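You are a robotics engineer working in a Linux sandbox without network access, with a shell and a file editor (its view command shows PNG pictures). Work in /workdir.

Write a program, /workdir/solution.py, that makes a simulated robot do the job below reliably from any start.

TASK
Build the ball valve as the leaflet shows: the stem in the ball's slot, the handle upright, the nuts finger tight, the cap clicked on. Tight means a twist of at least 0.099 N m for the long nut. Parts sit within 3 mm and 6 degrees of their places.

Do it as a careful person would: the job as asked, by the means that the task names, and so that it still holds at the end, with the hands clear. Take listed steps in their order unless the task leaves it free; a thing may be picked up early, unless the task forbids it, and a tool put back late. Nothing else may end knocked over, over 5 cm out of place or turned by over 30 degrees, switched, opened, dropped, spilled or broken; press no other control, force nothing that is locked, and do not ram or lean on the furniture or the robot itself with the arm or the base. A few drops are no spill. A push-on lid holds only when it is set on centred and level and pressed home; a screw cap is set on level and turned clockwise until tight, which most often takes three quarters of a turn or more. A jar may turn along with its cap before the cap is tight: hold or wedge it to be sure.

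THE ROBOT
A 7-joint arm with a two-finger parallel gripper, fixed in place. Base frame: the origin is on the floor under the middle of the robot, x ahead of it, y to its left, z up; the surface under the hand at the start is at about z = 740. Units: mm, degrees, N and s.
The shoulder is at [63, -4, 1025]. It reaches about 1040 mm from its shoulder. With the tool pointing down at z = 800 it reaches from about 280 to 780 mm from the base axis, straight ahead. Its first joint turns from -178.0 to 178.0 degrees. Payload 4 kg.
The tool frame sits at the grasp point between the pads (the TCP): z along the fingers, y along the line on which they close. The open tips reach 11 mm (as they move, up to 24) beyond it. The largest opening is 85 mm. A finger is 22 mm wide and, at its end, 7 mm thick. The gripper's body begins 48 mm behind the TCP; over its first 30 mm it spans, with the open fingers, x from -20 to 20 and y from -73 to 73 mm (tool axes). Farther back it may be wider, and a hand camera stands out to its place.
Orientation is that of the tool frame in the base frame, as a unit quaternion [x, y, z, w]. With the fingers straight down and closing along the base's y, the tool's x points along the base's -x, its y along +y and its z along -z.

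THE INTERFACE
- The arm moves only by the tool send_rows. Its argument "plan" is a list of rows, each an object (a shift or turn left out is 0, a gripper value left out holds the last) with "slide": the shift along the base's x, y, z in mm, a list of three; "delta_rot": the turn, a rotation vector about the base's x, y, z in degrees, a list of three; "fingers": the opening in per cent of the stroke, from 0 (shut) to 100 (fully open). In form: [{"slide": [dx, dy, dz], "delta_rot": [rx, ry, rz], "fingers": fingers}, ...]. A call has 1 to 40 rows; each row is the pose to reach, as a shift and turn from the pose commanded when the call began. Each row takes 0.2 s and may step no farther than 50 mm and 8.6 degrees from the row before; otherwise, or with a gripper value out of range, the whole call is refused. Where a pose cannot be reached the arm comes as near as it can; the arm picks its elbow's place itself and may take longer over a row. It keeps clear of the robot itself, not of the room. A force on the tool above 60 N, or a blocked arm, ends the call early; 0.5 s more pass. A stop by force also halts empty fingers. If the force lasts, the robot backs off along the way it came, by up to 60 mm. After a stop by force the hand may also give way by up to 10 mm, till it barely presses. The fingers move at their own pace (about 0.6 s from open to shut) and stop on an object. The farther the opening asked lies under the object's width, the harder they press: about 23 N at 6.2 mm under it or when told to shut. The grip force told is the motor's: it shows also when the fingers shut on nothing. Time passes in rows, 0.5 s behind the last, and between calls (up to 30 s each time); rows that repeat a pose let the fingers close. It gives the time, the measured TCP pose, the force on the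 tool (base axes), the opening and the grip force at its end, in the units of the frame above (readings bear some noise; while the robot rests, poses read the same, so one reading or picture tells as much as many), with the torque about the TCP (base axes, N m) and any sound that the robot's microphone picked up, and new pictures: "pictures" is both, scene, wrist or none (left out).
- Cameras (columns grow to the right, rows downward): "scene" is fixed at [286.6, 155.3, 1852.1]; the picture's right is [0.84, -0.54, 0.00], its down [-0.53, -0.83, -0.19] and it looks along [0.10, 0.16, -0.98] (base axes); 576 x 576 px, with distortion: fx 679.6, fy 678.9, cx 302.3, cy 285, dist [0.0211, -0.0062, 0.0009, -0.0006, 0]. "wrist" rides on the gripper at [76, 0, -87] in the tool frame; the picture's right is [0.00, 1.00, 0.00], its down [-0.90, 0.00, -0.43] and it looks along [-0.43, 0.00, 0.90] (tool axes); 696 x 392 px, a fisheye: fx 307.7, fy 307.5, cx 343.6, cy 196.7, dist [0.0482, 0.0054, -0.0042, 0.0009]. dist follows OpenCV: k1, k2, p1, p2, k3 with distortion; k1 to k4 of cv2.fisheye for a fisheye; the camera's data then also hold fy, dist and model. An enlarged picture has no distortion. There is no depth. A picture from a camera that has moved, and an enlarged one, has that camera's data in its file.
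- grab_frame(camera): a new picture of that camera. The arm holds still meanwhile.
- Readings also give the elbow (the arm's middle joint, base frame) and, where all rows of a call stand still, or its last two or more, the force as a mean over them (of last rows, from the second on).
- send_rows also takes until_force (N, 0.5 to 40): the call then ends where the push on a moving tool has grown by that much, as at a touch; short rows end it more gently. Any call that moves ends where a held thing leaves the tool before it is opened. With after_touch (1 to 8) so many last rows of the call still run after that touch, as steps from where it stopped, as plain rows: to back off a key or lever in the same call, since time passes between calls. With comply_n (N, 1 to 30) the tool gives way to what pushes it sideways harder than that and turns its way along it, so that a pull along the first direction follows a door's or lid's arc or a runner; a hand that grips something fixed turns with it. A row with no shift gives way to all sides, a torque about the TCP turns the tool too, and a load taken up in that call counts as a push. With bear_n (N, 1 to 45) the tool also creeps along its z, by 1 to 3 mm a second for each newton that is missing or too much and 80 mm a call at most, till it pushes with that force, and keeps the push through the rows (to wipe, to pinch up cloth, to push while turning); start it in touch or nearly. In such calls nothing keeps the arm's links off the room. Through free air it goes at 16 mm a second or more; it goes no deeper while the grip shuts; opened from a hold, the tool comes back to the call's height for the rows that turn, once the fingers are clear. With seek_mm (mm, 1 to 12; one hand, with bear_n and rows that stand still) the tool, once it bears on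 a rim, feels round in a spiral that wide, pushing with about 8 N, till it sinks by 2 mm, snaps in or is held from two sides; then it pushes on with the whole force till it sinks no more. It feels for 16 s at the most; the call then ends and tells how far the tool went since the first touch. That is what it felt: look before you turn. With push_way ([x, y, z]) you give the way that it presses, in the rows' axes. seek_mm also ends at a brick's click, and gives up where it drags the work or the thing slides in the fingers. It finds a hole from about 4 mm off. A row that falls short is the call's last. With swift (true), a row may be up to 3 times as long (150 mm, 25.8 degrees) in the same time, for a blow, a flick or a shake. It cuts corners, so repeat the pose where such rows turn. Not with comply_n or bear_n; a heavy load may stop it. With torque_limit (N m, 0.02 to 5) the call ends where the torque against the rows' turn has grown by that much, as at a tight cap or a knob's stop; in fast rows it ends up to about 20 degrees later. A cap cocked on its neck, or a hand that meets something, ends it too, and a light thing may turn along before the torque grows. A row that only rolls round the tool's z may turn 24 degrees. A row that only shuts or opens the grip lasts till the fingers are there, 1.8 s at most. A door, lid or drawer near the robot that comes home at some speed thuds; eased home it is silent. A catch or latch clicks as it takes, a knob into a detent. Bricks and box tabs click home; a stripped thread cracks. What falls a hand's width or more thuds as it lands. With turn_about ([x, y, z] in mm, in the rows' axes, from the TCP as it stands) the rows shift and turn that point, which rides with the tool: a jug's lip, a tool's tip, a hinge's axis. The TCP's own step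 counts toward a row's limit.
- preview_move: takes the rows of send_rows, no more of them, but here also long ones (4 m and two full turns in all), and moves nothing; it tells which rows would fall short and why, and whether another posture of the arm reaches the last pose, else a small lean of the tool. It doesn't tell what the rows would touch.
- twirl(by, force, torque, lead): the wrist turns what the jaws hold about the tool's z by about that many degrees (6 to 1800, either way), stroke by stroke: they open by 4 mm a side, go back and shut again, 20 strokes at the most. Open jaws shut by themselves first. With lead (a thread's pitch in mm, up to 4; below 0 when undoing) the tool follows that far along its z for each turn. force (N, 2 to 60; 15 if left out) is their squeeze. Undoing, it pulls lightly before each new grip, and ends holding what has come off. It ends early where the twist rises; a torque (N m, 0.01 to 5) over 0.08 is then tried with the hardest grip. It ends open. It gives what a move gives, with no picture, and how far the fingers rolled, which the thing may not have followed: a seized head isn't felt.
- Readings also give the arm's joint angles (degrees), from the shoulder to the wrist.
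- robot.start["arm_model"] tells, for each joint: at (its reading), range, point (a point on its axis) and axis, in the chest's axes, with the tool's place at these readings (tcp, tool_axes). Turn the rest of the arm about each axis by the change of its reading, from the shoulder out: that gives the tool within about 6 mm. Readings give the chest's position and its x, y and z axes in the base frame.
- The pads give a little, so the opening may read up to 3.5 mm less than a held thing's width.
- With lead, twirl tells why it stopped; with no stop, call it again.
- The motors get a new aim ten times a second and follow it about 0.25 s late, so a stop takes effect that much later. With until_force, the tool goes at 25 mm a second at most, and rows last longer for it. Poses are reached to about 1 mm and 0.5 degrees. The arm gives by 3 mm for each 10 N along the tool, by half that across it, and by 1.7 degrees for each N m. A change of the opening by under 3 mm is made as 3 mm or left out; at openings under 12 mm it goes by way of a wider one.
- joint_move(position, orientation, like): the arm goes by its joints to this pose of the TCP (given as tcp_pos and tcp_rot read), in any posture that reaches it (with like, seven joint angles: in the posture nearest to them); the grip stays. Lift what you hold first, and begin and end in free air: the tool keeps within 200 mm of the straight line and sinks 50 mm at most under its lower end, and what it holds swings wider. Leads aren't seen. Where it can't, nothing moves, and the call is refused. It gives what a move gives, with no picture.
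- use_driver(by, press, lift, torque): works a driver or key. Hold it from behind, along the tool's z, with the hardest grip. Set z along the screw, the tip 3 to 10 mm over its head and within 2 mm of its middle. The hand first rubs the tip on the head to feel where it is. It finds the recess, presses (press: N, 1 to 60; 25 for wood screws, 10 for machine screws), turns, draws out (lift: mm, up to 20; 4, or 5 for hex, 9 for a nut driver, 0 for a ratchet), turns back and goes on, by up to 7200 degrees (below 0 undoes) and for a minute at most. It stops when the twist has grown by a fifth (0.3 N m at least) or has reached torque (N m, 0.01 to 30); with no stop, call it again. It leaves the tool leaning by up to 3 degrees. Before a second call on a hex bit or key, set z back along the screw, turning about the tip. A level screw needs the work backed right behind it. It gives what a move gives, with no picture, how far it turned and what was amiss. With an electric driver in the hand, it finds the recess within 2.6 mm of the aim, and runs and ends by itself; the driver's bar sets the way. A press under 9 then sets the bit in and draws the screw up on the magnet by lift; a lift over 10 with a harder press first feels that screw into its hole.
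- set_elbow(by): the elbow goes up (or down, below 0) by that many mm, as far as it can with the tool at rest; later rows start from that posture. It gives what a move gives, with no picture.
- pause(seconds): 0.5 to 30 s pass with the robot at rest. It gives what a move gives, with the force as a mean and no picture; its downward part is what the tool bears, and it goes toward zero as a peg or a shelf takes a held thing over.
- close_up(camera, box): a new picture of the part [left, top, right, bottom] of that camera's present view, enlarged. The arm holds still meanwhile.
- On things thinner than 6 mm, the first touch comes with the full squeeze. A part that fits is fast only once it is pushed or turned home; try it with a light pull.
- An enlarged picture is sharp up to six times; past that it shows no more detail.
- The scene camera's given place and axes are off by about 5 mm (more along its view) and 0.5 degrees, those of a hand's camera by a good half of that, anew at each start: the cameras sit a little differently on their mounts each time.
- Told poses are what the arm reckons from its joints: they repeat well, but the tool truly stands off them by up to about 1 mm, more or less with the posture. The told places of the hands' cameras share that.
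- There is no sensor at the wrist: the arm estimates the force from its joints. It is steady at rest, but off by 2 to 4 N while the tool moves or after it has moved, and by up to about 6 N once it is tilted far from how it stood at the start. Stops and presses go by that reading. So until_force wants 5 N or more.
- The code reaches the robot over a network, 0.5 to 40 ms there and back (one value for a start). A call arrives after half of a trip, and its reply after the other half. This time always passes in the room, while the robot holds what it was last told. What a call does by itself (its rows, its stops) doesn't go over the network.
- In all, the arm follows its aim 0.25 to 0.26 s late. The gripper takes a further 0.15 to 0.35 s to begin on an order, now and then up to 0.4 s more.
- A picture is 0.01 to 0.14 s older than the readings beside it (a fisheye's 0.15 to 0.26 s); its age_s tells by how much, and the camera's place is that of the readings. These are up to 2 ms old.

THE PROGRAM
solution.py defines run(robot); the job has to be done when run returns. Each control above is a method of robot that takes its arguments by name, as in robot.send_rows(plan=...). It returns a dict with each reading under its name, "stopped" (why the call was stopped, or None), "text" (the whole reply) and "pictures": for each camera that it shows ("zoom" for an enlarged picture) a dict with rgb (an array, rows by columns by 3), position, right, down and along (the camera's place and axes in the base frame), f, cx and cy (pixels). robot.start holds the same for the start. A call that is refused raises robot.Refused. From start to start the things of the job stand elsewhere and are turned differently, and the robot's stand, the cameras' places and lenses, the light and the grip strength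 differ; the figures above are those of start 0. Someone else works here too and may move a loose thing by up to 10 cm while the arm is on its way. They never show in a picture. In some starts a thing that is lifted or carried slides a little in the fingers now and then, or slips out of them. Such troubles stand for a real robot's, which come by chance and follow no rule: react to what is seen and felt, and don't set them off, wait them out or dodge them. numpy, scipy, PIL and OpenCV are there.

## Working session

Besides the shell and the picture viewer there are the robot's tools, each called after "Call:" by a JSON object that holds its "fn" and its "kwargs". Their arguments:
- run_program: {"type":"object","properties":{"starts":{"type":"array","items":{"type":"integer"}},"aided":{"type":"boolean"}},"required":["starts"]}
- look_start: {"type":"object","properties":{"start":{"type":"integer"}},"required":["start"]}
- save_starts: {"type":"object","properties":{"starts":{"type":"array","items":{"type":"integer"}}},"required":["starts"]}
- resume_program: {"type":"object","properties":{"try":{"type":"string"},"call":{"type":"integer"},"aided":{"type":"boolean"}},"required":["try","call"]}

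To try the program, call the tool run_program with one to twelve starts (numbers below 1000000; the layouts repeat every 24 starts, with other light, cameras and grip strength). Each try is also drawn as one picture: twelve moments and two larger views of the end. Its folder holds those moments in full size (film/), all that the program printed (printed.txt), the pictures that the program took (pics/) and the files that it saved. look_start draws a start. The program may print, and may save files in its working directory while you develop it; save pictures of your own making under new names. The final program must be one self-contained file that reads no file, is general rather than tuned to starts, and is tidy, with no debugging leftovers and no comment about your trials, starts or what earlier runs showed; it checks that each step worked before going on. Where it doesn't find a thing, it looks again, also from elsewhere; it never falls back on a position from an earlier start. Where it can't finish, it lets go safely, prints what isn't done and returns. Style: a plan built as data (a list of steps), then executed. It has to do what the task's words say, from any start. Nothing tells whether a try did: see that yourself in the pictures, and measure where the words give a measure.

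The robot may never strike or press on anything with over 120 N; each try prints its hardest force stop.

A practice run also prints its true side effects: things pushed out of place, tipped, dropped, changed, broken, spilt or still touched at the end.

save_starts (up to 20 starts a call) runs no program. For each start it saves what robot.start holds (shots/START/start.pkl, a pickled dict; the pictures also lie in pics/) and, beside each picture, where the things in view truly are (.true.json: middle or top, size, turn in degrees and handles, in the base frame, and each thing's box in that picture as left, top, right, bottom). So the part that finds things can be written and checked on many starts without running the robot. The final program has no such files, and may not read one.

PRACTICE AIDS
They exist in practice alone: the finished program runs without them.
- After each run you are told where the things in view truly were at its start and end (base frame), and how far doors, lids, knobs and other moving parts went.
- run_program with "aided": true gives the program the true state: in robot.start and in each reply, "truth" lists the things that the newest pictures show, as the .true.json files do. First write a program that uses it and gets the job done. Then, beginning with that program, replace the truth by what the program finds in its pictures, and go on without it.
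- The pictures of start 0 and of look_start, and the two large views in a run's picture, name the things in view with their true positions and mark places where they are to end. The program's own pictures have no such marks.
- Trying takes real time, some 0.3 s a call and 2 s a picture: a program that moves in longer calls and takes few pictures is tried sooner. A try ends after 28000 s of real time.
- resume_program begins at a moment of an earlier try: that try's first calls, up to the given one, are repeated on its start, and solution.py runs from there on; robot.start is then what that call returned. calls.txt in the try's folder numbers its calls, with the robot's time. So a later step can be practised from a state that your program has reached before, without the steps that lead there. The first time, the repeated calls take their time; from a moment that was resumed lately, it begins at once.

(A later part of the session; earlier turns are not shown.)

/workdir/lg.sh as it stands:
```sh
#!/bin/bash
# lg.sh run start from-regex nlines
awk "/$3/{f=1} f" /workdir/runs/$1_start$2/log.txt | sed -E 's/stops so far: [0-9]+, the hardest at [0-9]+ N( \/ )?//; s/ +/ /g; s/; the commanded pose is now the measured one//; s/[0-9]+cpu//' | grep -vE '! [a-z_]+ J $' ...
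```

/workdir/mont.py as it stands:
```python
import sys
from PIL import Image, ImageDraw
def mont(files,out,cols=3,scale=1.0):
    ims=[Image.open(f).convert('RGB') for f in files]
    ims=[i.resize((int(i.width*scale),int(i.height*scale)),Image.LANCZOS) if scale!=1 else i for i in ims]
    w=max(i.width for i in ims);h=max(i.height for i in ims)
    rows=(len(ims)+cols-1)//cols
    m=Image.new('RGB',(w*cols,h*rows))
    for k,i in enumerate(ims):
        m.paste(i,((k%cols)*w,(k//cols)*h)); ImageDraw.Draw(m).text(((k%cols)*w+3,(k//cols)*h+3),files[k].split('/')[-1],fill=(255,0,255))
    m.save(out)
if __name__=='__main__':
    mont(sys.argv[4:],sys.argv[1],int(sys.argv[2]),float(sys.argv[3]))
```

View /tmp/a.png

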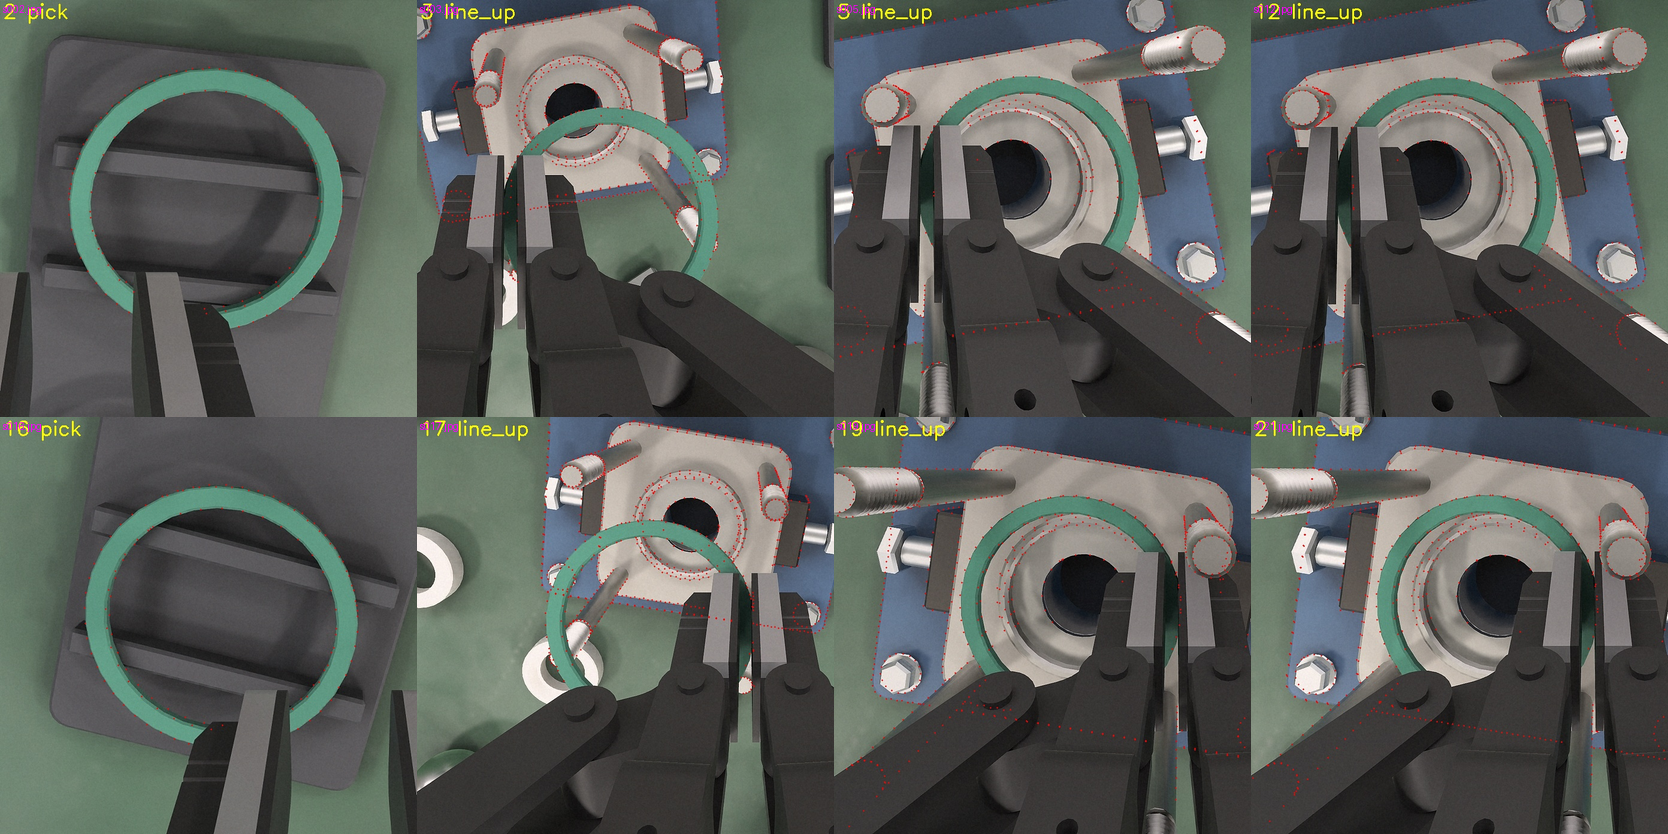

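```bash
cd /workdir; ./lg.sh 027 0 "== 2 " 52 190
```

```text
[240 328s] == 2 lower seat, cup up
[244 335s] spot seat [0.84]  s036
[247 338s] measure seat 0.85 [ -62.4 -105.4 5.5 -0.1 -0. 45.7] fits [0.88, 0.88, 0.41, 0.77, 0.85] true-est [ 0.13 -0.58 1.06] tilt 0 yaw 154  s037
[247 338s] plan_fit w41.8 s0 o51.8 pick yaw 116 tilt 0 roll -77 -> [-0. 0. 45.3] yaw 90 tilt 0 roll -94 
[252 344s] guarded end off [-0.1 0.2 -0.6] F [-0.14 0.42 0.3 ]
[256 349s] pick 0.92 moved [-0.1 -0.1 0. -0. 0. -0. ] op 42.1 carry [-0.42 0. -0.27] s038
[259 352s] line_up firm 0.86 [-0.3 0.1 0. 0. 0. 0. ] slid 0.51 [ 1.3 0. 0.7 -0. -11.6 0. ] onto 0.67 [-0.1 -0.1 0. -0. ] op 42.1 s039
[261 357s] guarded end off [ 0.3 -0.2 -0.4] F [-0.71 -0.14 1.1 ] part [ 0.2 -0.3 54.9]
[263 358s] line_up firm 0.86 [-0.1 -0.5 -0. 0. -0. 0. ] slid 0.87 [-0. -0.6 -0.2 0.1 -0.1 0. ] onto 0.61 [ 0.1 0. -0. -0. ] op 42.1 s040
[265 360s] guarded end off [ 0.3 -0.1 1.6] F [0.21 0.92 2.8 ] part [ 0.4 -0.1 45.1]
[270 368s] inspect True [0.74, 0.75, 0.36] coat [1. 0.99] [ 0. 0. 0.6 0.4 -0.1 0. ] true-est [ 0.66 -0.58 1.08] tilt 0 yaw 128 s041
[270 368s] == 3 ball, slot to the front
[273 373s] spot ball [0.37]  s042
[276 376s] measure ball 0.32 [-119.5 -187.7 15.8 -0.1 0. 52.7] fits [0.58, 0.58, 0.58, 0.53] true-est [ 0.64 -0.31 0.8 ] tilt 0 yaw -50  s043
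[279 379s] slot 0.05 [-119.5 -187.5 15.8 -0.1 -0. 11.6] seen from 18 true-est [ 0.63 -0.53 0.8 ] tilt 0 yaw -50 s044
[282 384s] slot 0.04 [-119.6 -187.9 15.8 -0.1 0.1 114.3] seen from 6 true-est [ 0.79 -0.08 0.79] tilt 0 yaw -50 s045
[287 393s] slot 0.82 [-119.5 -187.6 15.8 -0.1 -0.1 -51.6] seen from -9 true-est [ 0.63 -0.37 0.79] tilt 0 yaw -50 s046
[287 393s] plan_fit w41.4 s6 o51.4 pick yaw -52 tilt 0 roll 106 -> [-0. 0. 62.8] yaw 0 tilt 0 roll 176 
[292 398s] guarded end off [-0.1 -0.5 -0.5] F [-1.2 -0.21 -0.9 ]
[296 403s] pick 0.56 moved [ 0.2 -0.2 0. 0. -0. 0. ] op 41.1 carry [-0.14 0. -0.59] s047
[299 406s] line_up firm 0.57 [-0.5 0.8 0. 0. 0. -0. ] slid 0.68 [-0.8 1. 0.7 0.5 1.3 -0.5] onto 0.65 [-0. 0.1 -0. -0. ] op 41.1 s048
[301 410s] guarded end off [ 0.7 0. -0.4] F [-1.27 0.42 -0.4 ] part [ 0.7 0.1 76.3]
[303 411s] line_up firm 0.65 [-0.6 0. -0. 0. -0. -0. ] slid 0.77 [ 0.8 0.3 -2.8 -0.2 -1.8 -0.1] onto 0.62 [-0.1 0.2 -0. -0. ] op 41.1 s049
[305 415s] guarded end off [-0.2 -0.1 4. ] F [ 0.07 -2.33 5. ] part [-0.2 0.1 64.3]
[310 420s] slot 0.58 [ 0. -0.1 63.7 0.1 -0. 1.1] seen from -1 true-est [ 0.63 -0.49 -0.35] tilt 0 yaw -0 s050
[310 420s] inspect True [0.76, 0.76, 0.76, 0.77] coat [1. 0.59] [ 0. -0.1 0.9 0.1 -0. 1.1] true-est [ 0.64 -0.56 0.58] tilt 0 yaw -0 s051
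[310 420s] == 4 centre body
[329 444s] spot body [0.49, 0.17, 0.07, 0.05]  
[329 444s] spot end [0.69, 0.06, 0.05, 0.05, 0.04]  
[329 444s] spot seat [0.81, 0.1, 0.08, 0.03]  
[329 444s] spot seal [0.29, 0.01, 0.01, 0.01, 0.01, 0.01]  
[329 444s] spot stem [0.49, 0.36, 0.29, 0.25, 0.24, 0.23]  
[329 444s] spot handle [0.57, 0.01, 0.01, 0.01, 0.0, 0.0]  
[329 444s] spot ring [0.68, 0.02, 0.02, 0.02, 0.01, 0.01]  
[329 444s] spot washer [0.9, 0.88, 0.85, 0.79, 0.3, 0.29]  
[329 444s] spot nut [0.71, 0.67, 0.64, 0.64, 0.54, 0.38]  
[329 444s] spot cap [0.53, 0.26, 0.25, 0.25, 0.24, 0.24]  
[329 444s] survey  body[104, -204] end[-290, -185] seat[-142, -56] stem[158, -105] handle[259, -101] ring[209, -100] washer[280, 25] washer[232, 24] washer[208, 64] washer[173, 62] nut[390, 
[332 479s] spot body [0.59]  s052
[335 483s] measure body 0.53 [ 103.8 -204.3 21.8 -0. -0.1 -82. ] fits [0.6, 0.6, 0.6, 0.56] true-est [-4.17 -1.41 2. ] tilt 0 yaw -82  s053
[335 483s] plan_fit w59.6 s2 o69.6 pick yaw 98 tilt 0 roll -73 -> [-0. 0. 62.8] yaw -180 tilt -0 roll -4 
[340 491s] guarded end off [ 0.2 -0.6 -0.2] F [-2.05 0.21 -0.8 ]
[345 505s] pick SETBACK the fingers did not close on the body [0.64] s054
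[345 505s] SETBACK the fingers did not close on the body
[345 505s] == retry 4 centre body
[348 508s] spot body [0.61]  s055
[351 512s] measure body 0.58 [ 106.3 -206. 21.8 -0. -0.1 -83.9] fits [0.65, 0.65, 0.66, 0.61] true-est [-3.8 -1.11 2. ] tilt 0 yaw -84  s056
[351 512s] plan_fit w59.6 s2 o69.6 pick yaw 96 tilt 0 roll -74 -> [-0. 0. 62.8] yaw -180 tilt -0 roll -4 
[356 519s] guarded end off [ 0.5 -0.4 -1.1] F [-0.42 -0.28 0.5 ]
[360 528s] pick 0.6 moved [-0. 0. 0. 0. 0. -0.] op 61.6 carry [-0.36 0. 0.04] s057
[363 532s] line_up firm 0.5 [ 1.6 0.7 -0. 0. -0. 0. ] slid 0.64 [ 1.9 0.7 -0.7 0.3 0.2 0.8] onto 0.53 [-0.1 -0.1 -0. 0. ] op 61.6 s058
[365 535s] guarded STOP off [-0.5 4.7 15.8] F [ 0.14 0.57 -0.1 ] part [ -0.9 4.7 118.6]
```

```bash
cd /workdir; ./lg.sh 027 0 "^.365 " 12 190; cd runs/027_start0;  python3 ../../mont.py /tmp/a.png 4 0.6 s054.jpg s057.jpg s058.jpg s059.jpg; grep -c "did not close" ../027_*/log.txt; grep -h " pick " ../027_*/log.txt | awk '{for(i=1;i<=NF;i++) if($i=="op") printf "%s ", $(i+1)} END{print ""}' | fold -w 200
```

```text
[365 535s] guarded STOP off [-0.5 4.7 15.8] F [ 0.14 0.57 -0.1 ] part [ -0.9 4.7 118.6]
[367 536s] line_up firm 0.11 [-0.1 -0. -0. -0. -0. -0. ] slid 0.61 [ -0.1 0.1 0.2 0.6 -14.4 -0.2] onto 0.54 [-0.1 -0.1 -0. 0. ] op 61.6 s059
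[369 539s] guarded STOP off [ 0.7 5.9 41.2] F [-0.71 2.97 -2.31] part [ 0.5 6. 105.5]
[372 542s] line_up firm 0.32 [1.2 0.2 0. 0. 0. 0. ] slid 0.64 [1.6 0. 0.3 0.1 1.6 1.5] onto 0.48 [-0.2 -0.1 -0. 0. ] op 62.4 s060
[374 544s] guarded STOP off [ 0.3 7. 41.5] F [ 0.07 1.77 -1. ] part [ 0.1 7.2 105.9]
[377 546s] line_up firm 0.59 [-0.5 0.1 -0. 0. -0. -0. ] slid 0.63 [-0.4 0.2 -0.3 0.1 -0.2 -0.1] onto 0.5 [ 0. -0.2 0. 0. ] op 61.9 s061
[379 549s] guarded STOP off [-0.6 6.5 41.7] F [-0.14 3.25 -1.61] part [ 0.1 6.4 106.1]
[382 551s] line_up firm 0.53 [-0. 0.1 -0. -0. -0. 0. ] slid 0.64 [ 0.2 0.2 -0.7 0.1 -0.3 -0. ] onto 0.48 [ 0.1 0.1 -0. -0. ] op 62.4 s062
[384 553s] guarded STOP off [ 1.4 6. 42.5] F [ 0.5 1.34 -1.7 ] part [ 0.5 6.2 106.9]
[387 556s] line_up firm 0.61 [-0.2 -0.3 -0. 0. -0. -0. ] slid 0.63 [-0.2 -0.4 -0.1 0.2 -0.1 -0.1] onto 0.51 [-0.1 -0. -0. -0. ] op 62.4 s063
[389 558s] guarded STOP off [ 0.2 6.7 42.6] F [-0.07 1.77 -1.4 ] part [ -0. 6. 107.]
[392 560s] line_up firm 0.57 [-0.1 0. -0. 0. -0. -0. ] slid 0.63 [-0.2 0. -0.2 0.2 -0.5 -0. ] onto 0.5 [-0. -0. -0. 0.] op 62.4 s064
../027_start0/log.txt:2
../027_start13/log.txt:0
../027_start3/log.txt:4
../027_start5/log.txt:2
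../027_start7/log.txt:16
../027_start8/log.txt:0
3.9 4.4 6.5 42.1 41.1 61.6 5.2 42.1 41.1 58.8 11.7 41.6 3.9 36.9 36.9 36.9 36.9 36.9 16.4 17.9 17.7 17.2 16.4 16.4 16.4 16.9 17.7 16.4 17.7 16.9 17.2 4.8 41.1 41.1 58.8 11.6 41.1 42.2 4.1 6.8 36.7 16.
7 16.7 16.3 16.7 17.7 16.3 17.7 15.0 15.0 12.9 15.3 12.9 15.0 15.3 12.9 24.1 15.0 12.9 15.0 15.0 12.9 21.8 18.4 18.4 18.4 18.4 18.4 18.4 18.4 18.4 18.4 18.4 4.8 42.0 41.2 58.9 11.6 41.6 4.0 36.9 16.4 
16.4 16.8 16.4 17.6 16.4 18.0 18.0 15.2 12.8 14.8 15.2 12.8 14.8 14.8 12.8 15.2 12.8 21.6 18.4 18.4 18.4 18.4 18.4 18.4 18.4 18.4 18.4 18.4 5.6 6.9 41.6 41.2 58.7 11.6 41.6 6.9 37.0 16.8 6.5 41.5 41.5
 41.2 58.8 11.5 42.0 4.0 38.0 36.8 16.8 17.5 16.5 17.5 16.5 16.5 15.2 12.8 24.0 15.2 12.8 14.8 12.8 14.8 14.8 12.8 21.5 18.5 18.5 18.5 18.5 18.5 18.5 18.5 18.5 18.5 18.5 
```

View /tmp/a.png

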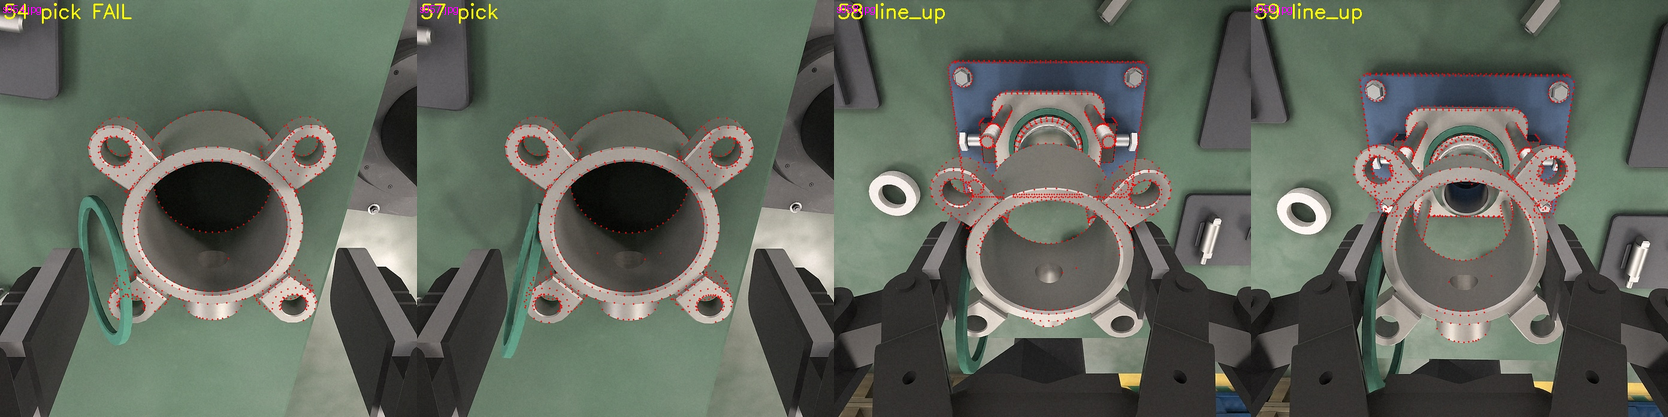

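```bash
cd /workdir; for s in 0 3 5 7 8 13; do grep -m11 -E " spot |survey" runs/027_start$s/log.txt | sed -E 's/\[[0-9]+ [0-9]+s\] +(spot )?//; s/[0-9]+cpu//; s/0\.//g; s/, /,/g' | tr '\n' ' ' | sed -E 's/ +/ /g' | cut -c1-700; echo; done; ./lg.sh 027 5 "== 25 " 42 190
```

```text
body [17,11,04,03] end [71,13,07,07,06,05] seat [86,86,19,12,11,07] seal [93,86,1,02,01,01] ball [37,16,13,12,1,09] stem [53,35,27,24,23,23] handle [68,02,01,01,01,0] ring [79,02,02,01,01,0] washer [91,9,88,83,62,61] nut [79,74,67,59,54,35] cap [55,23,23,22,21,2] 

body [61,13,06,04] end [7,07,06,06,05,05] seat [88,78,21,14,08,05] seal [97,95,02,01,01,01] ball [27,12,06,06,04,04] stem [51,31,26,25,24,22] handle [7,02,01,01,01,0] ring [78,02,01,01,01,0] washer [86,86,85,81,32,3] nut [82,74,67,57,27,27] cap [52,26,26,26,22,2] 

body [6,12,05,03] end [66,09,06,06,06,05] seat [8,8,28,25,12,09] seal [96,9,02,02,01,01] ball [41,08,07,06,06,05] stem [47,32,21,21,2,2] handle [72,02,01,01,0,0] ring [66,02,02,01,01,0] washer [83,83,83,8,31,3] nut [78,68,66,56,24,22] cap [42,24,22,2,2,2] 

body [62,12,12,06,06,05] end [65,09,05,05,05,04] seat [83,8,24,21,11,07] seal [96,92,07,02,01,01] ball [45,07,05,05,04] stem [41,24,23,22,22,22] handle [62,02,01,01,01,01] ring [77,02,02,01,0,0] washer [85,85,85,81,26,25] nut [73,68,62,54,3,21] cap [54,26,25,23,22,22] 

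body [59,1,05,05,04] end [6,07,06,05,05,05] seat [84,73,21,2,07,05] seal [94,89,02,01,01,01] ball [4,06,06,06,05,04] stem [52,35,24,23,23,22] handle [72,01,01,01,01,01] ring [79,02,01,01,01,0] washer [79,79,79,78,25,25] nut [73,63,6,58,18,18] cap [51,25,21,18,17,17] 

body [55,12,06,04,04,04] end [71,06,06,06,05,05] seat [83,8,19,07,07,07] seal [95,9,01,01,01,01] ball [22,06,05,05,04,03] stem [44,22,19,19,18,17] handle [7,02,01,01,0,0] ring [82,02,02,0,0,0] washer [88,87,85,85,29,29] nut [73,68,61,6,24,24] cap [55,26,22,21,19,16] 

[837 2072s] == 25 gland ring
[841 2077s] spot ring [0.83]  s137
[844 2080s] measure ring 0.81 [ 209. -100.1 17. -10.6 122. 122. ] fits [0.87, 0.87, 0.87, 0.86, 0.86, 0.86, 0.87, 0.83] true-est [-0.05 -0.77 -0.15] tilt 90 yaw 0  s138
[844 2080s] plan_fit w22 s7.5 o29 pick yaw 180 tilt 20 roll 6 -> [ -0. -51.1 62.4] yaw 2 tilt 20 roll 156 
[849 2090s] guarded end off [ 0.2 -0.6 0. ] F [-0.85 -0.14 -0.7 ]
[853 2094s] pick 0.89 moved [ 0.1 0.6 0. -0. -0. 0. ] op 21.6 carry [-0.04 0. -1.26] s139
[858 2104s] line_up firm 0.78 [-0.4 0.2 0. 0. -0. 0. ] slid 0.86 [-1.5 0.1 1.4 0. 0.3 0.1] onto 0.62 [-0.3 -0.1 -0. -0. ] op 21.6 s140
[860 2106s] guarded end off [ 0.4 -0.6 -0. ] F [-0.92 0.21 -1.3 ] part [ 0.2 -72.8 62.4]
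[862 2107s] line_up firm 0.78 [-0.1 0.1 0. 0. -0. 0. ] slid 0.85 [-1.2 0.1 1.5 0. 0.5 0.1] onto 0.73 [-0.2 -0.4 -0. 0. ] op 21.6 s141
[864 2111s] guarded end off [ 0.1 -3. 0.5] F [ 0.35 -6.15 3.4 ] part [ -0. -52.1 62.8]
[870 2118s] inspect True [0.89, 0.89, 0.18] coat [0.76 0.98] [-0.1 0.2 -0. 0. -0.2 0.3] true-est [-0.32 -0.31 -0.54] tilt 90 yaw -180 s142
[870 2118s] == 26 handle, upright
[873 2122s] spot handle [0.86, 0.13, 0.11, 0.1]  s143
[876 2125s] measure handle 0.6 [ 260.9 -100. 40.6 0.5 127. 127.1] fits [0.64, 0.6, 0.61, 0.62] true-est [ 0.39 -0.81 0.2 ] tilt 90 yaw 0  s144
[876 2125s] plan_fit w18.4 s3.7 o28.4 pick yaw 180 tilt 0 roll 14 -> [ -0. -60.4 62.1] yaw -0 tilt -0 roll 164 
[881 2134s] guarded end off [-0.7 0.9 -0.4] F [ 0.21 0.07 -0.4 ]
[885 2138s] pick 0.57 moved [-0. -0. -0. -0. 0. 0.] op 18.4 carry [-0.97 0. -0.28] s145
[889 2145s] line_up firm 0.64 [-1. 0.2 -0. -0. 0. -0. ] slid 0.7 [-0. 0.2 -1.2 -0.3 -0.4 -0.1] onto 0.0 [ 0. 0. 0. -0.] op 18.4 s146
[891 2147s] guarded end off [-0.6 1.2 -0.2] F [ 0.57 -0.14 -1.7 ] part [ -0.5 -70.2 61.9]
[893 2148s] line_up firm 0.59 [-0. 0.2 -0. -0. 0. -0. ] slid 0.67 [ 0.7 0.2 -0.8 -0.2 0. -0.1] onto 0.89 [-0. 1.2 0. 0. ] op 18.4 s147
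[895 2151s] guarded end off [-0.9 -4.4 -0.4] F [-0.85 -9.05 1.3 ] part [ -0.9 -64.8 61.7]
[898 2153s] line_up firm 0.55 [-0. -0.1 -0. 0. 0. -0. ] slid 0.7 [ 1.4 -0.2 -1.7 -0.1 -0.2 -0.1] onto 0.91 [0. 0.8 0. 0. ] op 18.4 s148
[900 2156s] guarded STOP off [-0.9 -5.6 0.1] F [-0.57 -0.57 -1.5 ] part [ -0.9 -66.2 62.2]
[903 2158s] line_up firm 0.66 [-0.6 -0.1 -0. -0. 0. -0. ] slid 0.69 [-0. -0.2 -0.6 -0. 0.1 -0.1] onto 0.85 [-0.2 1. 0. -0. ] op 18.4 s149
[905 2160s] guarded end off [ 0.2 -5. -0.1] F [-0.49 -8.98 3.2 ] part [ 0.8 -65.6 62. ]
[908 2162s] line_up firm 0.69 [ 0.5 0. 0. 0. -0. -0. ] slid 0.7 [ 0.5 0. -0.1 0. -0.1 -0.1] onto 0.79 [0.1 0.9 0. 0. ] op 18.4 s150
[910 2165s] guarded end off [ 0.4 -5.5 0.2] F [ 1.77 -10.25 2.69] part [ -0.4 -66.2 62.3]
[913 2167s] line_up firm 0.68 [-0.7 -0.2 -0. 0. 0. -0. ] slid 0.69 [-0.2 -0.2 -0.5 0. -0. -0.1] onto 0.86 [0.1 0.8 0. 0. ] op 18.4 s151
[915 2169s] guarded end off [ 0.3 -4.7 0.2] F [-0.28 -9.76 4. ] part [ 0.4 -65.5 61.4]
[918 2171s] line_up firm 0.69 [-0. 0.3 -0. 0. 0. -0. ] slid 0.7 [ 0. 0.3 -0. 0.1 0.1 -0.1] onto 0.95 [0. 0.4 0. 0. ] op 18.4 s152
[920 2174s] guarded end off [ 0.4 -4.3 -0.5] F [-0.63 -9.55 2. ] part [ 0.4 -65.5 62.5]
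[923 2176s] line_up firm 0.7 [ 0.5 -0.1 0. 0. 0. -0. ] slid 0.7 [ 0.5 -0.1 0. 0.1 0.1 -0.1] onto 0.84 [ 0.1 0.7 0. -0. ] op 18.4 s153
[925 2178s] guarded end off [-0.6 -5.2 0.8] F [ -0.92 -10.82 3.99] part [ 0.7 -66.1 61.6]
[928 2180s] line_up firm 0.71 [ 0.2 -0. -0. 0. 0. -0. ] slid 0.71 [ 0.2 -0. -0. 0.1 0.1 -0.1] onto 0.83 [ 0.3 -0.1 -0. 0. ] op 18.4 s154
[930 2183s] guarded end off [ 0.3 -4.3 -0.8] F [-0.14 -7.78 1.5 ] part [ -0.8 -66. 62.6]
[933 2185s] line_up firm 0.66 [ 0.2 -0.1 0. 0. 0. -0. ] slid 0.69 [ 0.1 -0.2 0.1 0.1 0.1 -0.1] onto 0.82 [-0.5 0.8 0. -0. ] op 18.4 s155
[935 2187s] guarded end off [ 0.1 -5.2 0.1] F [ -0.92 -10.68 2.29] part [ 0.8 -66. 63.5]
[938 2189s] line_up firm 0.67 [ 0.2 -0.2 0. 0. -0. -0. ] slid 0.69 [-0.2 -0.3 0.4 0.1 -0. -0. ] onto 0.88 [0.4 0.8 0. 0. ] op 18.4 s156
[940 2192s] guarded STOP off [ 0.5 -5.8 0.9] F [-0.07 -1.2 1.2 ] part [ -0.5 -66.4 61.7]
[942 2194s] SETBACK the handle does not go in
[944 2199s] guarded STOP off [-0. 0.6 2.3] F [-1.27 0.57 -0.1 ] part [ 0.1 -149.4 35.6]
[946 2201s] == retry 26 handle, upright
```

```bash
cd /workdir; for s in 3 5 8; do grep -E "inspect|== (9|1[0-6]) " runs/027_start$s/log.txt | tail -19 | sed -E 's/ +/ /g' | cut -c1-170 | grep -v "==" ; done; ./lg.sh 027 5 "== 13 " 24 190;  ./lg.sh 027 5 "== 17 " 26 190
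```

```text
[416 595s] inspect True [0.57, 0.56, 0.31] coat [0.9 0.98] [ 0. 0. -0.8 -0.2 -0.2 -0.4] true-est [-1.27 -0.04 -0.93] tilt 0 yaw -0 s067
[460 668s] inspect True [0.7, 0.7, 0.12] coat [0.78 0.99] [-0. 0. 0.8 -0.6 0.8 0. ] true-est [ 0.21 0. -0.3 ] tilt 0 yaw 50 s075
[485 706s] inspect True [0.6, 0.6, 0.14] coat [0.78 0.97] [-0. 0. 0.7 -0. 1.6 0. ] true-est [-0.51 -0.81 -0.3 ] tilt 0 yaw 100 s080
[545 809s] inspect True [0.74, 0.74, 0.14] coat [0.78 0.99] [ 0. 0. 0.3 -0.2 0.2 -0. ] true-est [ 0.1 0.02 -0.35] tilt 0 yaw 98 s091
[635 956s] inspect True [0.79, 0.79, 0.15] coat [0.79 0.98] [-0. -0. 0.6 0. -0.1 -0. ] true-est [-0.62 -0.79 -0.36] tilt 0 yaw 91 s108
[694 1040s] inspect False [0.15, 0.17, 0.12] coat [0.9 0.42] [ 0. 0. 0. -0. -0. -0.] true-est [ -57.71 36.96 -105.26] tilt 90 yaw 38 s118
[757 1317s] inspect False [0.32, 0.32, 0.17] coat [0.9 0.92] [ 0. 0. 0. -0. -0. -0.] true-est [ -57.71 36.96 -105.26] tilt 90 yaw 38 s130
[823 1608s] inspect True [0.49, 0.49, 0.49] coat [0.91 0.9 ] [ 0. -0. 0.1 1. 0.7 -0.2] true-est [ 0.09 -0.1 -0.35] tilt 0 yaw -104 s141
[893 1905s] inspect False [0.34, 0.35, 0.34] coat [0.92 0.86] [ 0. 0. 0. -0. -0. -0.] true-est [ 0.2 -0.12 -0.3 ] tilt 180 yaw 60 s152
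[963 2211s] inspect False [0.37, 0.37, 0.37] coat [0.91 0.71] [ 0. 0. 0. -0. -0. -0.] true-est [58.09 -0.1 -0.35] tilt 0 yaw -104 s163
[1026 2381s] inspect True [0.71, 0.84, 0.2] coat [0.76 0.98] [-0.2 0.2 -0. 0. -0.2 -0. ] true-est [ 0.05 0.18 -1.07] tilt 89 yaw 180 s169
[273 411s] inspect True [0.77, 0.59, 0.33] coat [1. 0.99] [ 0. 0. 0.3 0.1 -0.1 -0. ] true-est [ 0.38 -1.22 -0.12] tilt 0 yaw 0 s044
[318 473s] inspect True [0.65, 0.65, 0.25] coat [0.9 0.99] [-0. -0. -0.5 -0. -0.2 -0.3] true-est [-0.33 -0.52 -0.42] tilt 0 yaw -180 s050
[409 636s] inspect True [0.68, 0.68, 0.2] coat [0.75 0.98] [ 0. -0. 1.4 -0.1 -0.4 -0. ] true-est [ 0.38 -1.24 0.2 ] tilt 0 yaw -146 s067
[499 778s] inspect True [0.73, 0.73, 0.18] coat [0.78 0.98] [0. 0. 0.9 0.1 0.3 0. ] true-est [-0.34 -0.52 0.2 ] tilt 0 yaw 90 s085
[524 812s] inspect True [0.75, 0.75, 0.19] coat [0.78 0.99] [-0. -0. 0.6 0.1 0.5 -0. ] true-est [-0.31 -0.52 0.17] tilt 0 yaw 100 s090
[568 879s] inspect True [0.66, 0.66, 0.19] coat [0.78 0.98] [ 0. 0. 1.2 -0.5 -0.2 0. ] true-est [-0.33 -0.51 0.17] tilt 0 yaw -144 s098
[616 956s] inspect False [0.39, 0.5, 0.7] coat [0.99 0.67] [ 0. -0. 7.7 0.6 0.1 -0.6] true-est [ 143.25 -135.52 -104.86] tilt 90 yaw -135 s106
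[684 1246s] inspect False [0.35, 0.34, 0.34] coat [0.91 0.69] [ 0. 0. 0. -0. 0. 0.] true-est [-0.33 -0.51 0.17] tilt 180 yaw 174 s117
[754 1542s] inspect False [0.3, 0.3, 0.31] coat [0.91 0.63] [ 0. 0. 0. -0. 0. 0.] true-est [-0.34 -0.53 0.2 ] tilt 180 yaw -176 s128
[803 1789s] inspect False [0.33, 0.33, 0.33] coat [0.91 0.65] [ 0. 0. 0. -0. 0. 0.] true-est [57.67 -0.51 0.17] tilt 180 yaw 174 s136
[870 2118s] inspect True [0.89, 0.89, 0.18] coat [0.76 0.98] [-0.1 0.2 -0. 0. -0.2 0.3] true-est [-0.32 -0.31 -0.54] tilt 90 yaw -180 s142
[308 466s] inspect True [0.77, 0.62, 0.24] coat [1. 0.9] [-0. 0. -0.1 0. -0.5 -0. ] true-est [-1.35 -0.7 -0.24] tilt 0 yaw 100 s051
[372 561s] inspect True [0.46, 0.48, 0.23] coat [0.89 0.93] [ 0. 0. -0.3 -1.4 0.4 -0.5] true-est [-0.65 0.01 -0.54] tilt 0 yaw -0 s060
[431 660s] inspect False [0.39, 0.39, 0.14] coat [0.78 0.35] [ 0. 0. 0. 0. -0. -0.] true-est [ 0.12 -0.66 0.03] tilt 0 yaw 18 s071
[490 760s] inspect True [0.67, 0.66, 0.17] coat [0.79 0.99] [-0. -0. 0.7 -0.3 -0.4 -0. ] true-est [-1.32 -0.76 0.08] tilt 0 yaw 180 s082
[516 801s] inspect True [0.63, 0.63, 0.15] coat [0.79 0.99] [ 0. 0. 0.5 0.5 1.2 -0. ] true-est [-0.69 0.07 0.03] tilt 0 yaw 122 s087
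[541 835s] inspect True [0.62, 0.62, 0.14] coat [0.78 0.97] [-0. -0. 0.7 -1.5 1.5 0. ] true-est [-0.71 -1.45 0.09] tilt 0 yaw 10 s092
[588 1117s] inspect True [0.41, 0.38, 0.37] coat [0.9 0.41] [-0. -0. -0.3 0.9 0.6 0. ] true-est [ 0.1 -0.65 0.03] tilt 0 yaw 170 s100
[657 1408s] inspect True [0.73, 0.73, 0.72] coat [0.92 0.77] [ 0. -0. 0.3 -0. 0.2 -0.8] true-est [-0.02 -0.74 0.09] tilt 180 yaw -92 s111
[704 1676s] inspect False [0.32, 0.33, 0.33] coat [0.91 0.56] [ 0. 0. 0. 0. -0. -0.] true-est [-57.9 -0.65 0.03] tilt 0 yaw 170 s119
[772 1952s] inspect False [0.37, 0.36, 0.35] coat [0.91 0.64] [ 0. 0. 0. 0. -0. -0.] true-est [ 0.1 57.35 0.03] tilt 0 yaw 170 s130
[838 2128s] inspect True [0.85, 0.85, 0.14] coat [0.72 0.98] [-0.9 -0. -0. 0. -0.2 -0.1] true-est [-0.71 -1.22 -0.64] tilt 89 yaw 180 s136
[568 879s] == 13 nut 1
[571 883s] spot nut [0.67]  s099
[574 886s] measure nut 0.69 [ 7. -171.6 6.5 64.3 76.6 76.6] fits [0.76, 0.76, 0.76, 0.74, 0.75, 0.74, 0.75, 0.72] true-est [107.26 65.1 -0.66] tilt 90 yaw -135  s100
[574 886s] plan_fit None 
[574 886s] plan_fit w13 s-2 o23 pick yaw -105 tilt 0 roll 48 -> [-29. 29. 110.7] yaw -90 tilt -0 roll 74 
[574 886s] plan_aside w15 s5.5 o25 pick yaw -80 tilt 40 roll 56 -> [ -75. -150. 12.] yaw -75 tilt -50 roll 109 
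[579 894s] guarded end off [-0.5 -0.1 -0.4] F [-1.7 1.13 -0.6 ]
[583 898s] pick 0.78 moved [-0.1 0.3 0. -0. 0. 0. ] op 15.2 carry [-0.62 0. 0.05] s101
[586 905s] guarded end off [-0.8 -0.4 1.8] F [-0.42 -1.42 1.7 ] part [ -75.9 -150.3 12.4]
[591 912s] spot nut [0.81, 0.13]  s102
[594 915s] measure nut 0.66 [ -76. -149.7 12. 0. -0. 45. ] fits [0.76, 0.76, 0.76, 0.76, 0.76, 0.45, 0.75, 0.75] true-est [190.27 43.16 -6.16] tilt 90 yaw -135  s103
[594 915s] plan_fit w13 s-2 o23 pick yaw -45 tilt 0 roll 108 -> [-29. 29. 110.7] yaw -30 tilt -0 roll 134 
[599 922s] guarded end off [ 0.7 -0. -0.1] F [-1.06 1.06 -0.4 ]
[603 926s] pick 0.73 moved [-0.1 0.1 0. 0. -0. -0. ] op 12.8 carry [ 0.43 0. -0.59] s104
[606 930s] line_up firm 0.44 [0.3 0.7 0. 0. 0. 0. ] slid 0.76 [ 0.8 0.8 1.1 0.1 15.7 0. ] onto 0.75 [-0.2 0. -0. -0. ] op 12.8 s105
[608 933s] guarded end off [0.3 1.3 0.6] F [0.14 1.13 1.2 ] part [-28.8 30.1 117.3]
[609 943s] ! twirl fingers rolled: 2.0 / strokes: 2 / stopped: the twist at the wrist rose to the torque asked for J 
[609 943s] twirl [-31. 24.3 143.6] op 21.2
[616 956s] inspect False [0.39, 0.5, 0.7] coat [0.99 0.67] [ 0. -0. 7.7 0.6 0.1 -0.6] true-est [ 143.25 -135.52 -104.86] tilt 90 yaw -135 s106
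[616 956s] == 14 nut 2
[620 962s] spot nut [0.69]  s107
[623 965s] measure nut 0.68 [ 114.3 -106.2 6.5 85.1 34.8 34.8] fits [0.72, 0.72, 0.72, 0.71, 0.71, 0.72, 0.72, 0.72] true-est [-0.09 -0.29 -0.66] tilt 90 yaw -135  s108
[623 965s] plan_fit None 
[623 965s] plan_fit None 
[803 1789s] == 17 nut 1 to 0.12 N m
[805 1792s] guarded end off [-1. -0.4 0.7] F [-0.71 -0.57 -0.5 ]
[806 1854s] ! twirl fingers rolled: 920.0 / strokes: 6 J 
[806 1854s] twirl [-29.1 28.2 134.3] op 22.0
[807 1925s] ! twirl fingers rolled: 900.0 / strokes: 6 J 
[807 1925s] twirl [-28.6 28.3 131.2] op 21.2
[808 1962s] ! twirl fingers rolled: 322.0 / strokes: 4 / stopped: the twist at the wrist rose to the torque asked for J 
[808 1962s] twirl [-28.5 28.6 130.1] op 21.2
[809 1963s] == 18 nut 2 to 0.12 N m
[811 1966s] guarded end off [ 0. -0. -0.1] F [-0.42 0.14 -0.7 ]
[812 1978s] ! twirl fingers rolled: 22.0 / strokes: 2 / stopped: the twist at the wrist rose to the torque asked for J 
[812 1978s] twirl [ 29.7 -29.6 136.9] op 23.2
[813 1979s] == 19 nut 3 to 0.12 N m
[815 1981s] guarded end off [ 0.2 0.5 -0.5] F [ 0.5 0.07 -0.6 ]
[816 1993s] ! twirl fingers rolled: 21.0 / strokes: 2 / stopped: the twist at the wrist rose to the torque asked for J 
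[816 1993s] twirl [ 30. 28.5 137.5] op 21.2
[817 1994s] == 20 nut 4 to 0.12 N m
[819 1997s] guarded end off [-0.1 0.7 0.2] F [-1.06 0.5 -1.2 ]
[820 2008s] ! twirl fingers rolled: 12.0 / strokes: 2 / stopped: the twist at the wrist rose to the torque asked for J 
[820 2008s] twirl [-28.1 -29.5 137.2] op 21.2
[821 2010s] == 21 nut 1 to 0.16 N m
[823 2012s] guarded end off [0. 0.2 0.2] F [-0.92 1.06 -0.4 ]
[824 2024s] ! twirl fingers rolled: 21.0 / strokes: 2 / stopped: the twist at the wrist rose to the torque asked for J 
[824 2024s] twirl [-27.8 28.6 137.2] op 23.2
[825 2025s] == 22 nut 2 to 0.16 N m
[827 2028s] guarded end off [ 0.4 0.3 -0.3] F [-0.35 0.35 -1.9 ]
```

```bash
cd /workdir; ./lg.sh 027 7 "== 9 " 200 190 | grep -E "measure|plan_aside|pick |SETB|guarded|plan_fit w" | grep -v "pick SETB" | cut -c1-170 | head -44; cd runs;  python3 ../mont.py /tmp/a.png 4 0.6 027_start8/s071.jpg 027_start5/s10[56].jpg 027_start5/s117.jpg  027_start7/s07[3-9].jpg 027_start7/s080.jpg
```

```text
[420 589s] measure washer 0.7 [165.4 18.7 8.8 -0. -0.1 47. ] fits [0.71, 0.49, 0.49, 0.7, 0.48, 0.51, 0.48, 0.7] true-est [ 1.15 0.89 -0.49] tilt 0 yaw -5  s069
[420 589s] plan_fit w17.4 s5 o27.4 pick yaw -175 tilt 0 roll 26 -> [-29. 29. 97.7] yaw -120 tilt -0 roll 53 
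[420 589s] plan_aside w17.4 s1.1 o27.4 pick yaw -123 tilt 0 roll 70 -> [260. 55. 15.] yaw -105 tilt 0 roll 96 
[425 609s] guarded end off [-0.5 0.3 0.1] F [1.48 0.64 0.2 ]
[429 614s] SETBACK the washer slipped out of the fingers
[436 621s] measure washer 0.57 [161.7 23.7 7. -0. -0.1 45.6] fits [0.72, 0.5, 0.5, 0.72, 0.48, 0.51, 0.48, 0.58] true-est [-0.12 0.89 1.27] tilt 0 yaw 5  s072
[436 621s] plan_fit w17.4 s5 o27.4 pick yaw -175 tilt 0 roll 26 -> [-29. 29. 97.7] yaw -120 tilt -0 roll 53 
[436 621s] plan_aside w17.4 s1.1 o27.4 pick yaw -134 tilt 0 roll 58 -> [260. 55. 15.] yaw -135 tilt 0 roll 66 
[441 640s] guarded end off [-0.2 -0.5 -1.1] F [-0.07 0.92 0.5 ]
[446 647s] SETBACK the fingers did not close on the washer
[452 653s] measure washer 0.71 [160.5 24.1 8.7 -0. -0.1 45.9] fits [0.71, 0.49, 0.49, 0.71, 0.48, 0.5, 0.48, 0.71] true-est [ 0.38 1.19 -0.43] tilt 0 yaw 1  s075
[452 653s] plan_fit w17.4 s5 o27.4 pick yaw -175 tilt 0 roll 26 -> [-29. 29. 97.7] yaw -120 tilt -0 roll 53 
[452 653s] plan_aside w17.4 s1.1 o27.4 pick yaw -144 tilt 0 roll 48 -> [260. 55. 15.] yaw -135 tilt 0 roll 66 
[457 672s] guarded end off [ 0.2 0.2 -0.8] F [-0.57 -0.14 1.8 ]
[462 678s] SETBACK the fingers did not close on the washer
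[468 685s] measure washer 0.77 [164.3 28.4 10.6 -0. -0.1 45.9] fits [0.78, 0.78, 0.49, 0.77, 0.77, 0.77, 0.76, 0.77] true-est [ 0.18 0.36 -2.32] tilt 0 yaw -9  s078
[468 685s] plan_fit w17.4 s5 o27.4 pick yaw -144 tilt 0 roll 48 -> [-29. 29. 97.7] yaw -120 tilt -0 roll 53 
[473 693s] guarded end off [-0.6 0.1 -0.1] F [-0.64 -0.36 0.6 ]
[478 699s] SETBACK the fingers did not close on the washer
[484 706s] measure washer 0.58 [163.1 27.1 7. -0. -0.1 46.5] fits [0.72, 0.5, 0.49, 0.71, 0.48, 0.51, 0.48, 0.59] true-est [0.66 1.03 1.27] tilt 0 yaw -9  s081
[484 706s] plan_fit w17.4 s5 o27.4 pick yaw -175 tilt 0 roll 26 -> [-29. 29. 97.7] yaw -120 tilt -0 roll 53 
[484 706s] plan_aside w17.4 s1.1 o27.4 pick yaw -144 tilt 0 roll 49 -> [260. 55. 15.] yaw -135 tilt 0 roll 66 
[489 724s] guarded end off [ 0.1 -0.4 -0.4] F [-1.42 1.55 2.3 ]
[494 735s] SETBACK the fingers did not close on the washer
[500 741s] measure washer 0.57 [162.6 27. 7. -0. -0.1 46.2] fits [0.64, 0.49, 0.5, 0.59, 0.48, 0.51, 0.48, 0.58] true-est [0.46 0.39 1.27] tilt 0 yaw -9  s084
[500 741s] plan_fit w17.4 s5 o27.4 pick yaw -175 tilt 0 roll 26 -> [-29. 29. 97.7] yaw -120 tilt -0 roll 53 
[500 741s] plan_aside w17.4 s1.1 o27.4 pick yaw -144 tilt 0 roll 48 -> [260. 55. 15.] yaw -135 tilt 0 roll 66 
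[505 760s] guarded end off [-0.3 -0.2 -0.8] F [0.14 1.13 1.2 ]
[510 765s] SETBACK the fingers did not close on the washer
[516 772s] measure washer 0.7 [160.6 26. 8.6 -0. -0.1 48.4] fits [0.72, 0.5, 0.5, 0.71, 0.48, 0.5, 0.48, 0.71] true-est [ 0.35 0.69 -0.35] tilt 0 yaw -9  s087
[516 772s] plan_fit w17.4 s5 o27.4 pick yaw -175 tilt 0 roll 26 -> [-29. 29. 97.7] yaw -120 tilt -0 roll 53 
[516 772s] plan_aside w17.4 s1.1 o27.4 pick yaw -152 tilt 0 roll 40 -> [260. 55. 15.] yaw -135 tilt 0 roll 66 
[521 792s] guarded end off [-0.2 0.5 -0.6] F [ 0.99 -0.14 0.7 ]
[526 797s] SETBACK the fingers did not close on the washer
[532 804s] measure washer 0.61 [161.9 27.8 7. -0. -0.1 47.9] fits [0.72, 0.5, 0.5, 0.49, 0.48, 0.51, 0.49, 0.62] true-est [0.38 0.27 1.27] tilt 0 yaw -16  s090
[532 804s] plan_fit w17.4 s5 o27.4 pick yaw -175 tilt 0 roll 26 -> [-29. 29. 97.7] yaw -120 tilt -0 roll 53 
[532 804s] plan_aside w17.4 s1.1 o27.4 pick yaw -152 tilt 0 roll 40 -> [260. 55. 15.] yaw -135 tilt 0 roll 66 
[537 823s] guarded end off [-0.1 0.4 -0.1] F [0.14 0.28 1.3 ]
[541 828s] SETBACK the washer slipped out of the fingers
[547 834s] measure washer 0.74 [162.4 28.6 8.3 -0. -0.1 47.1] fits [0.74, 0.5, 0.5, 0.7, 0.48, 0.51, 0.48, 0.74] true-est [ 0.6 0.23 -0.06] tilt 0 yaw -17  s093
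[547 834s] plan_fit w17.4 s5 o27.4 pick yaw -175 tilt 0 roll 26 -> [-29. 29. 97.7] yaw -120 tilt -0 roll 53 
[547 834s] plan_aside w17.4 s1.1 o27.4 pick yaw -153 tilt 0 roll 39 -> [260. 55. 15.] yaw -135 tilt 0 roll 66 
[552 854s] guarded end off [ 0.2 -0.2 -0.5] F [0.7 0.71 0.6 ]
[557 860s] SETBACK the fingers did not close on the washer
```

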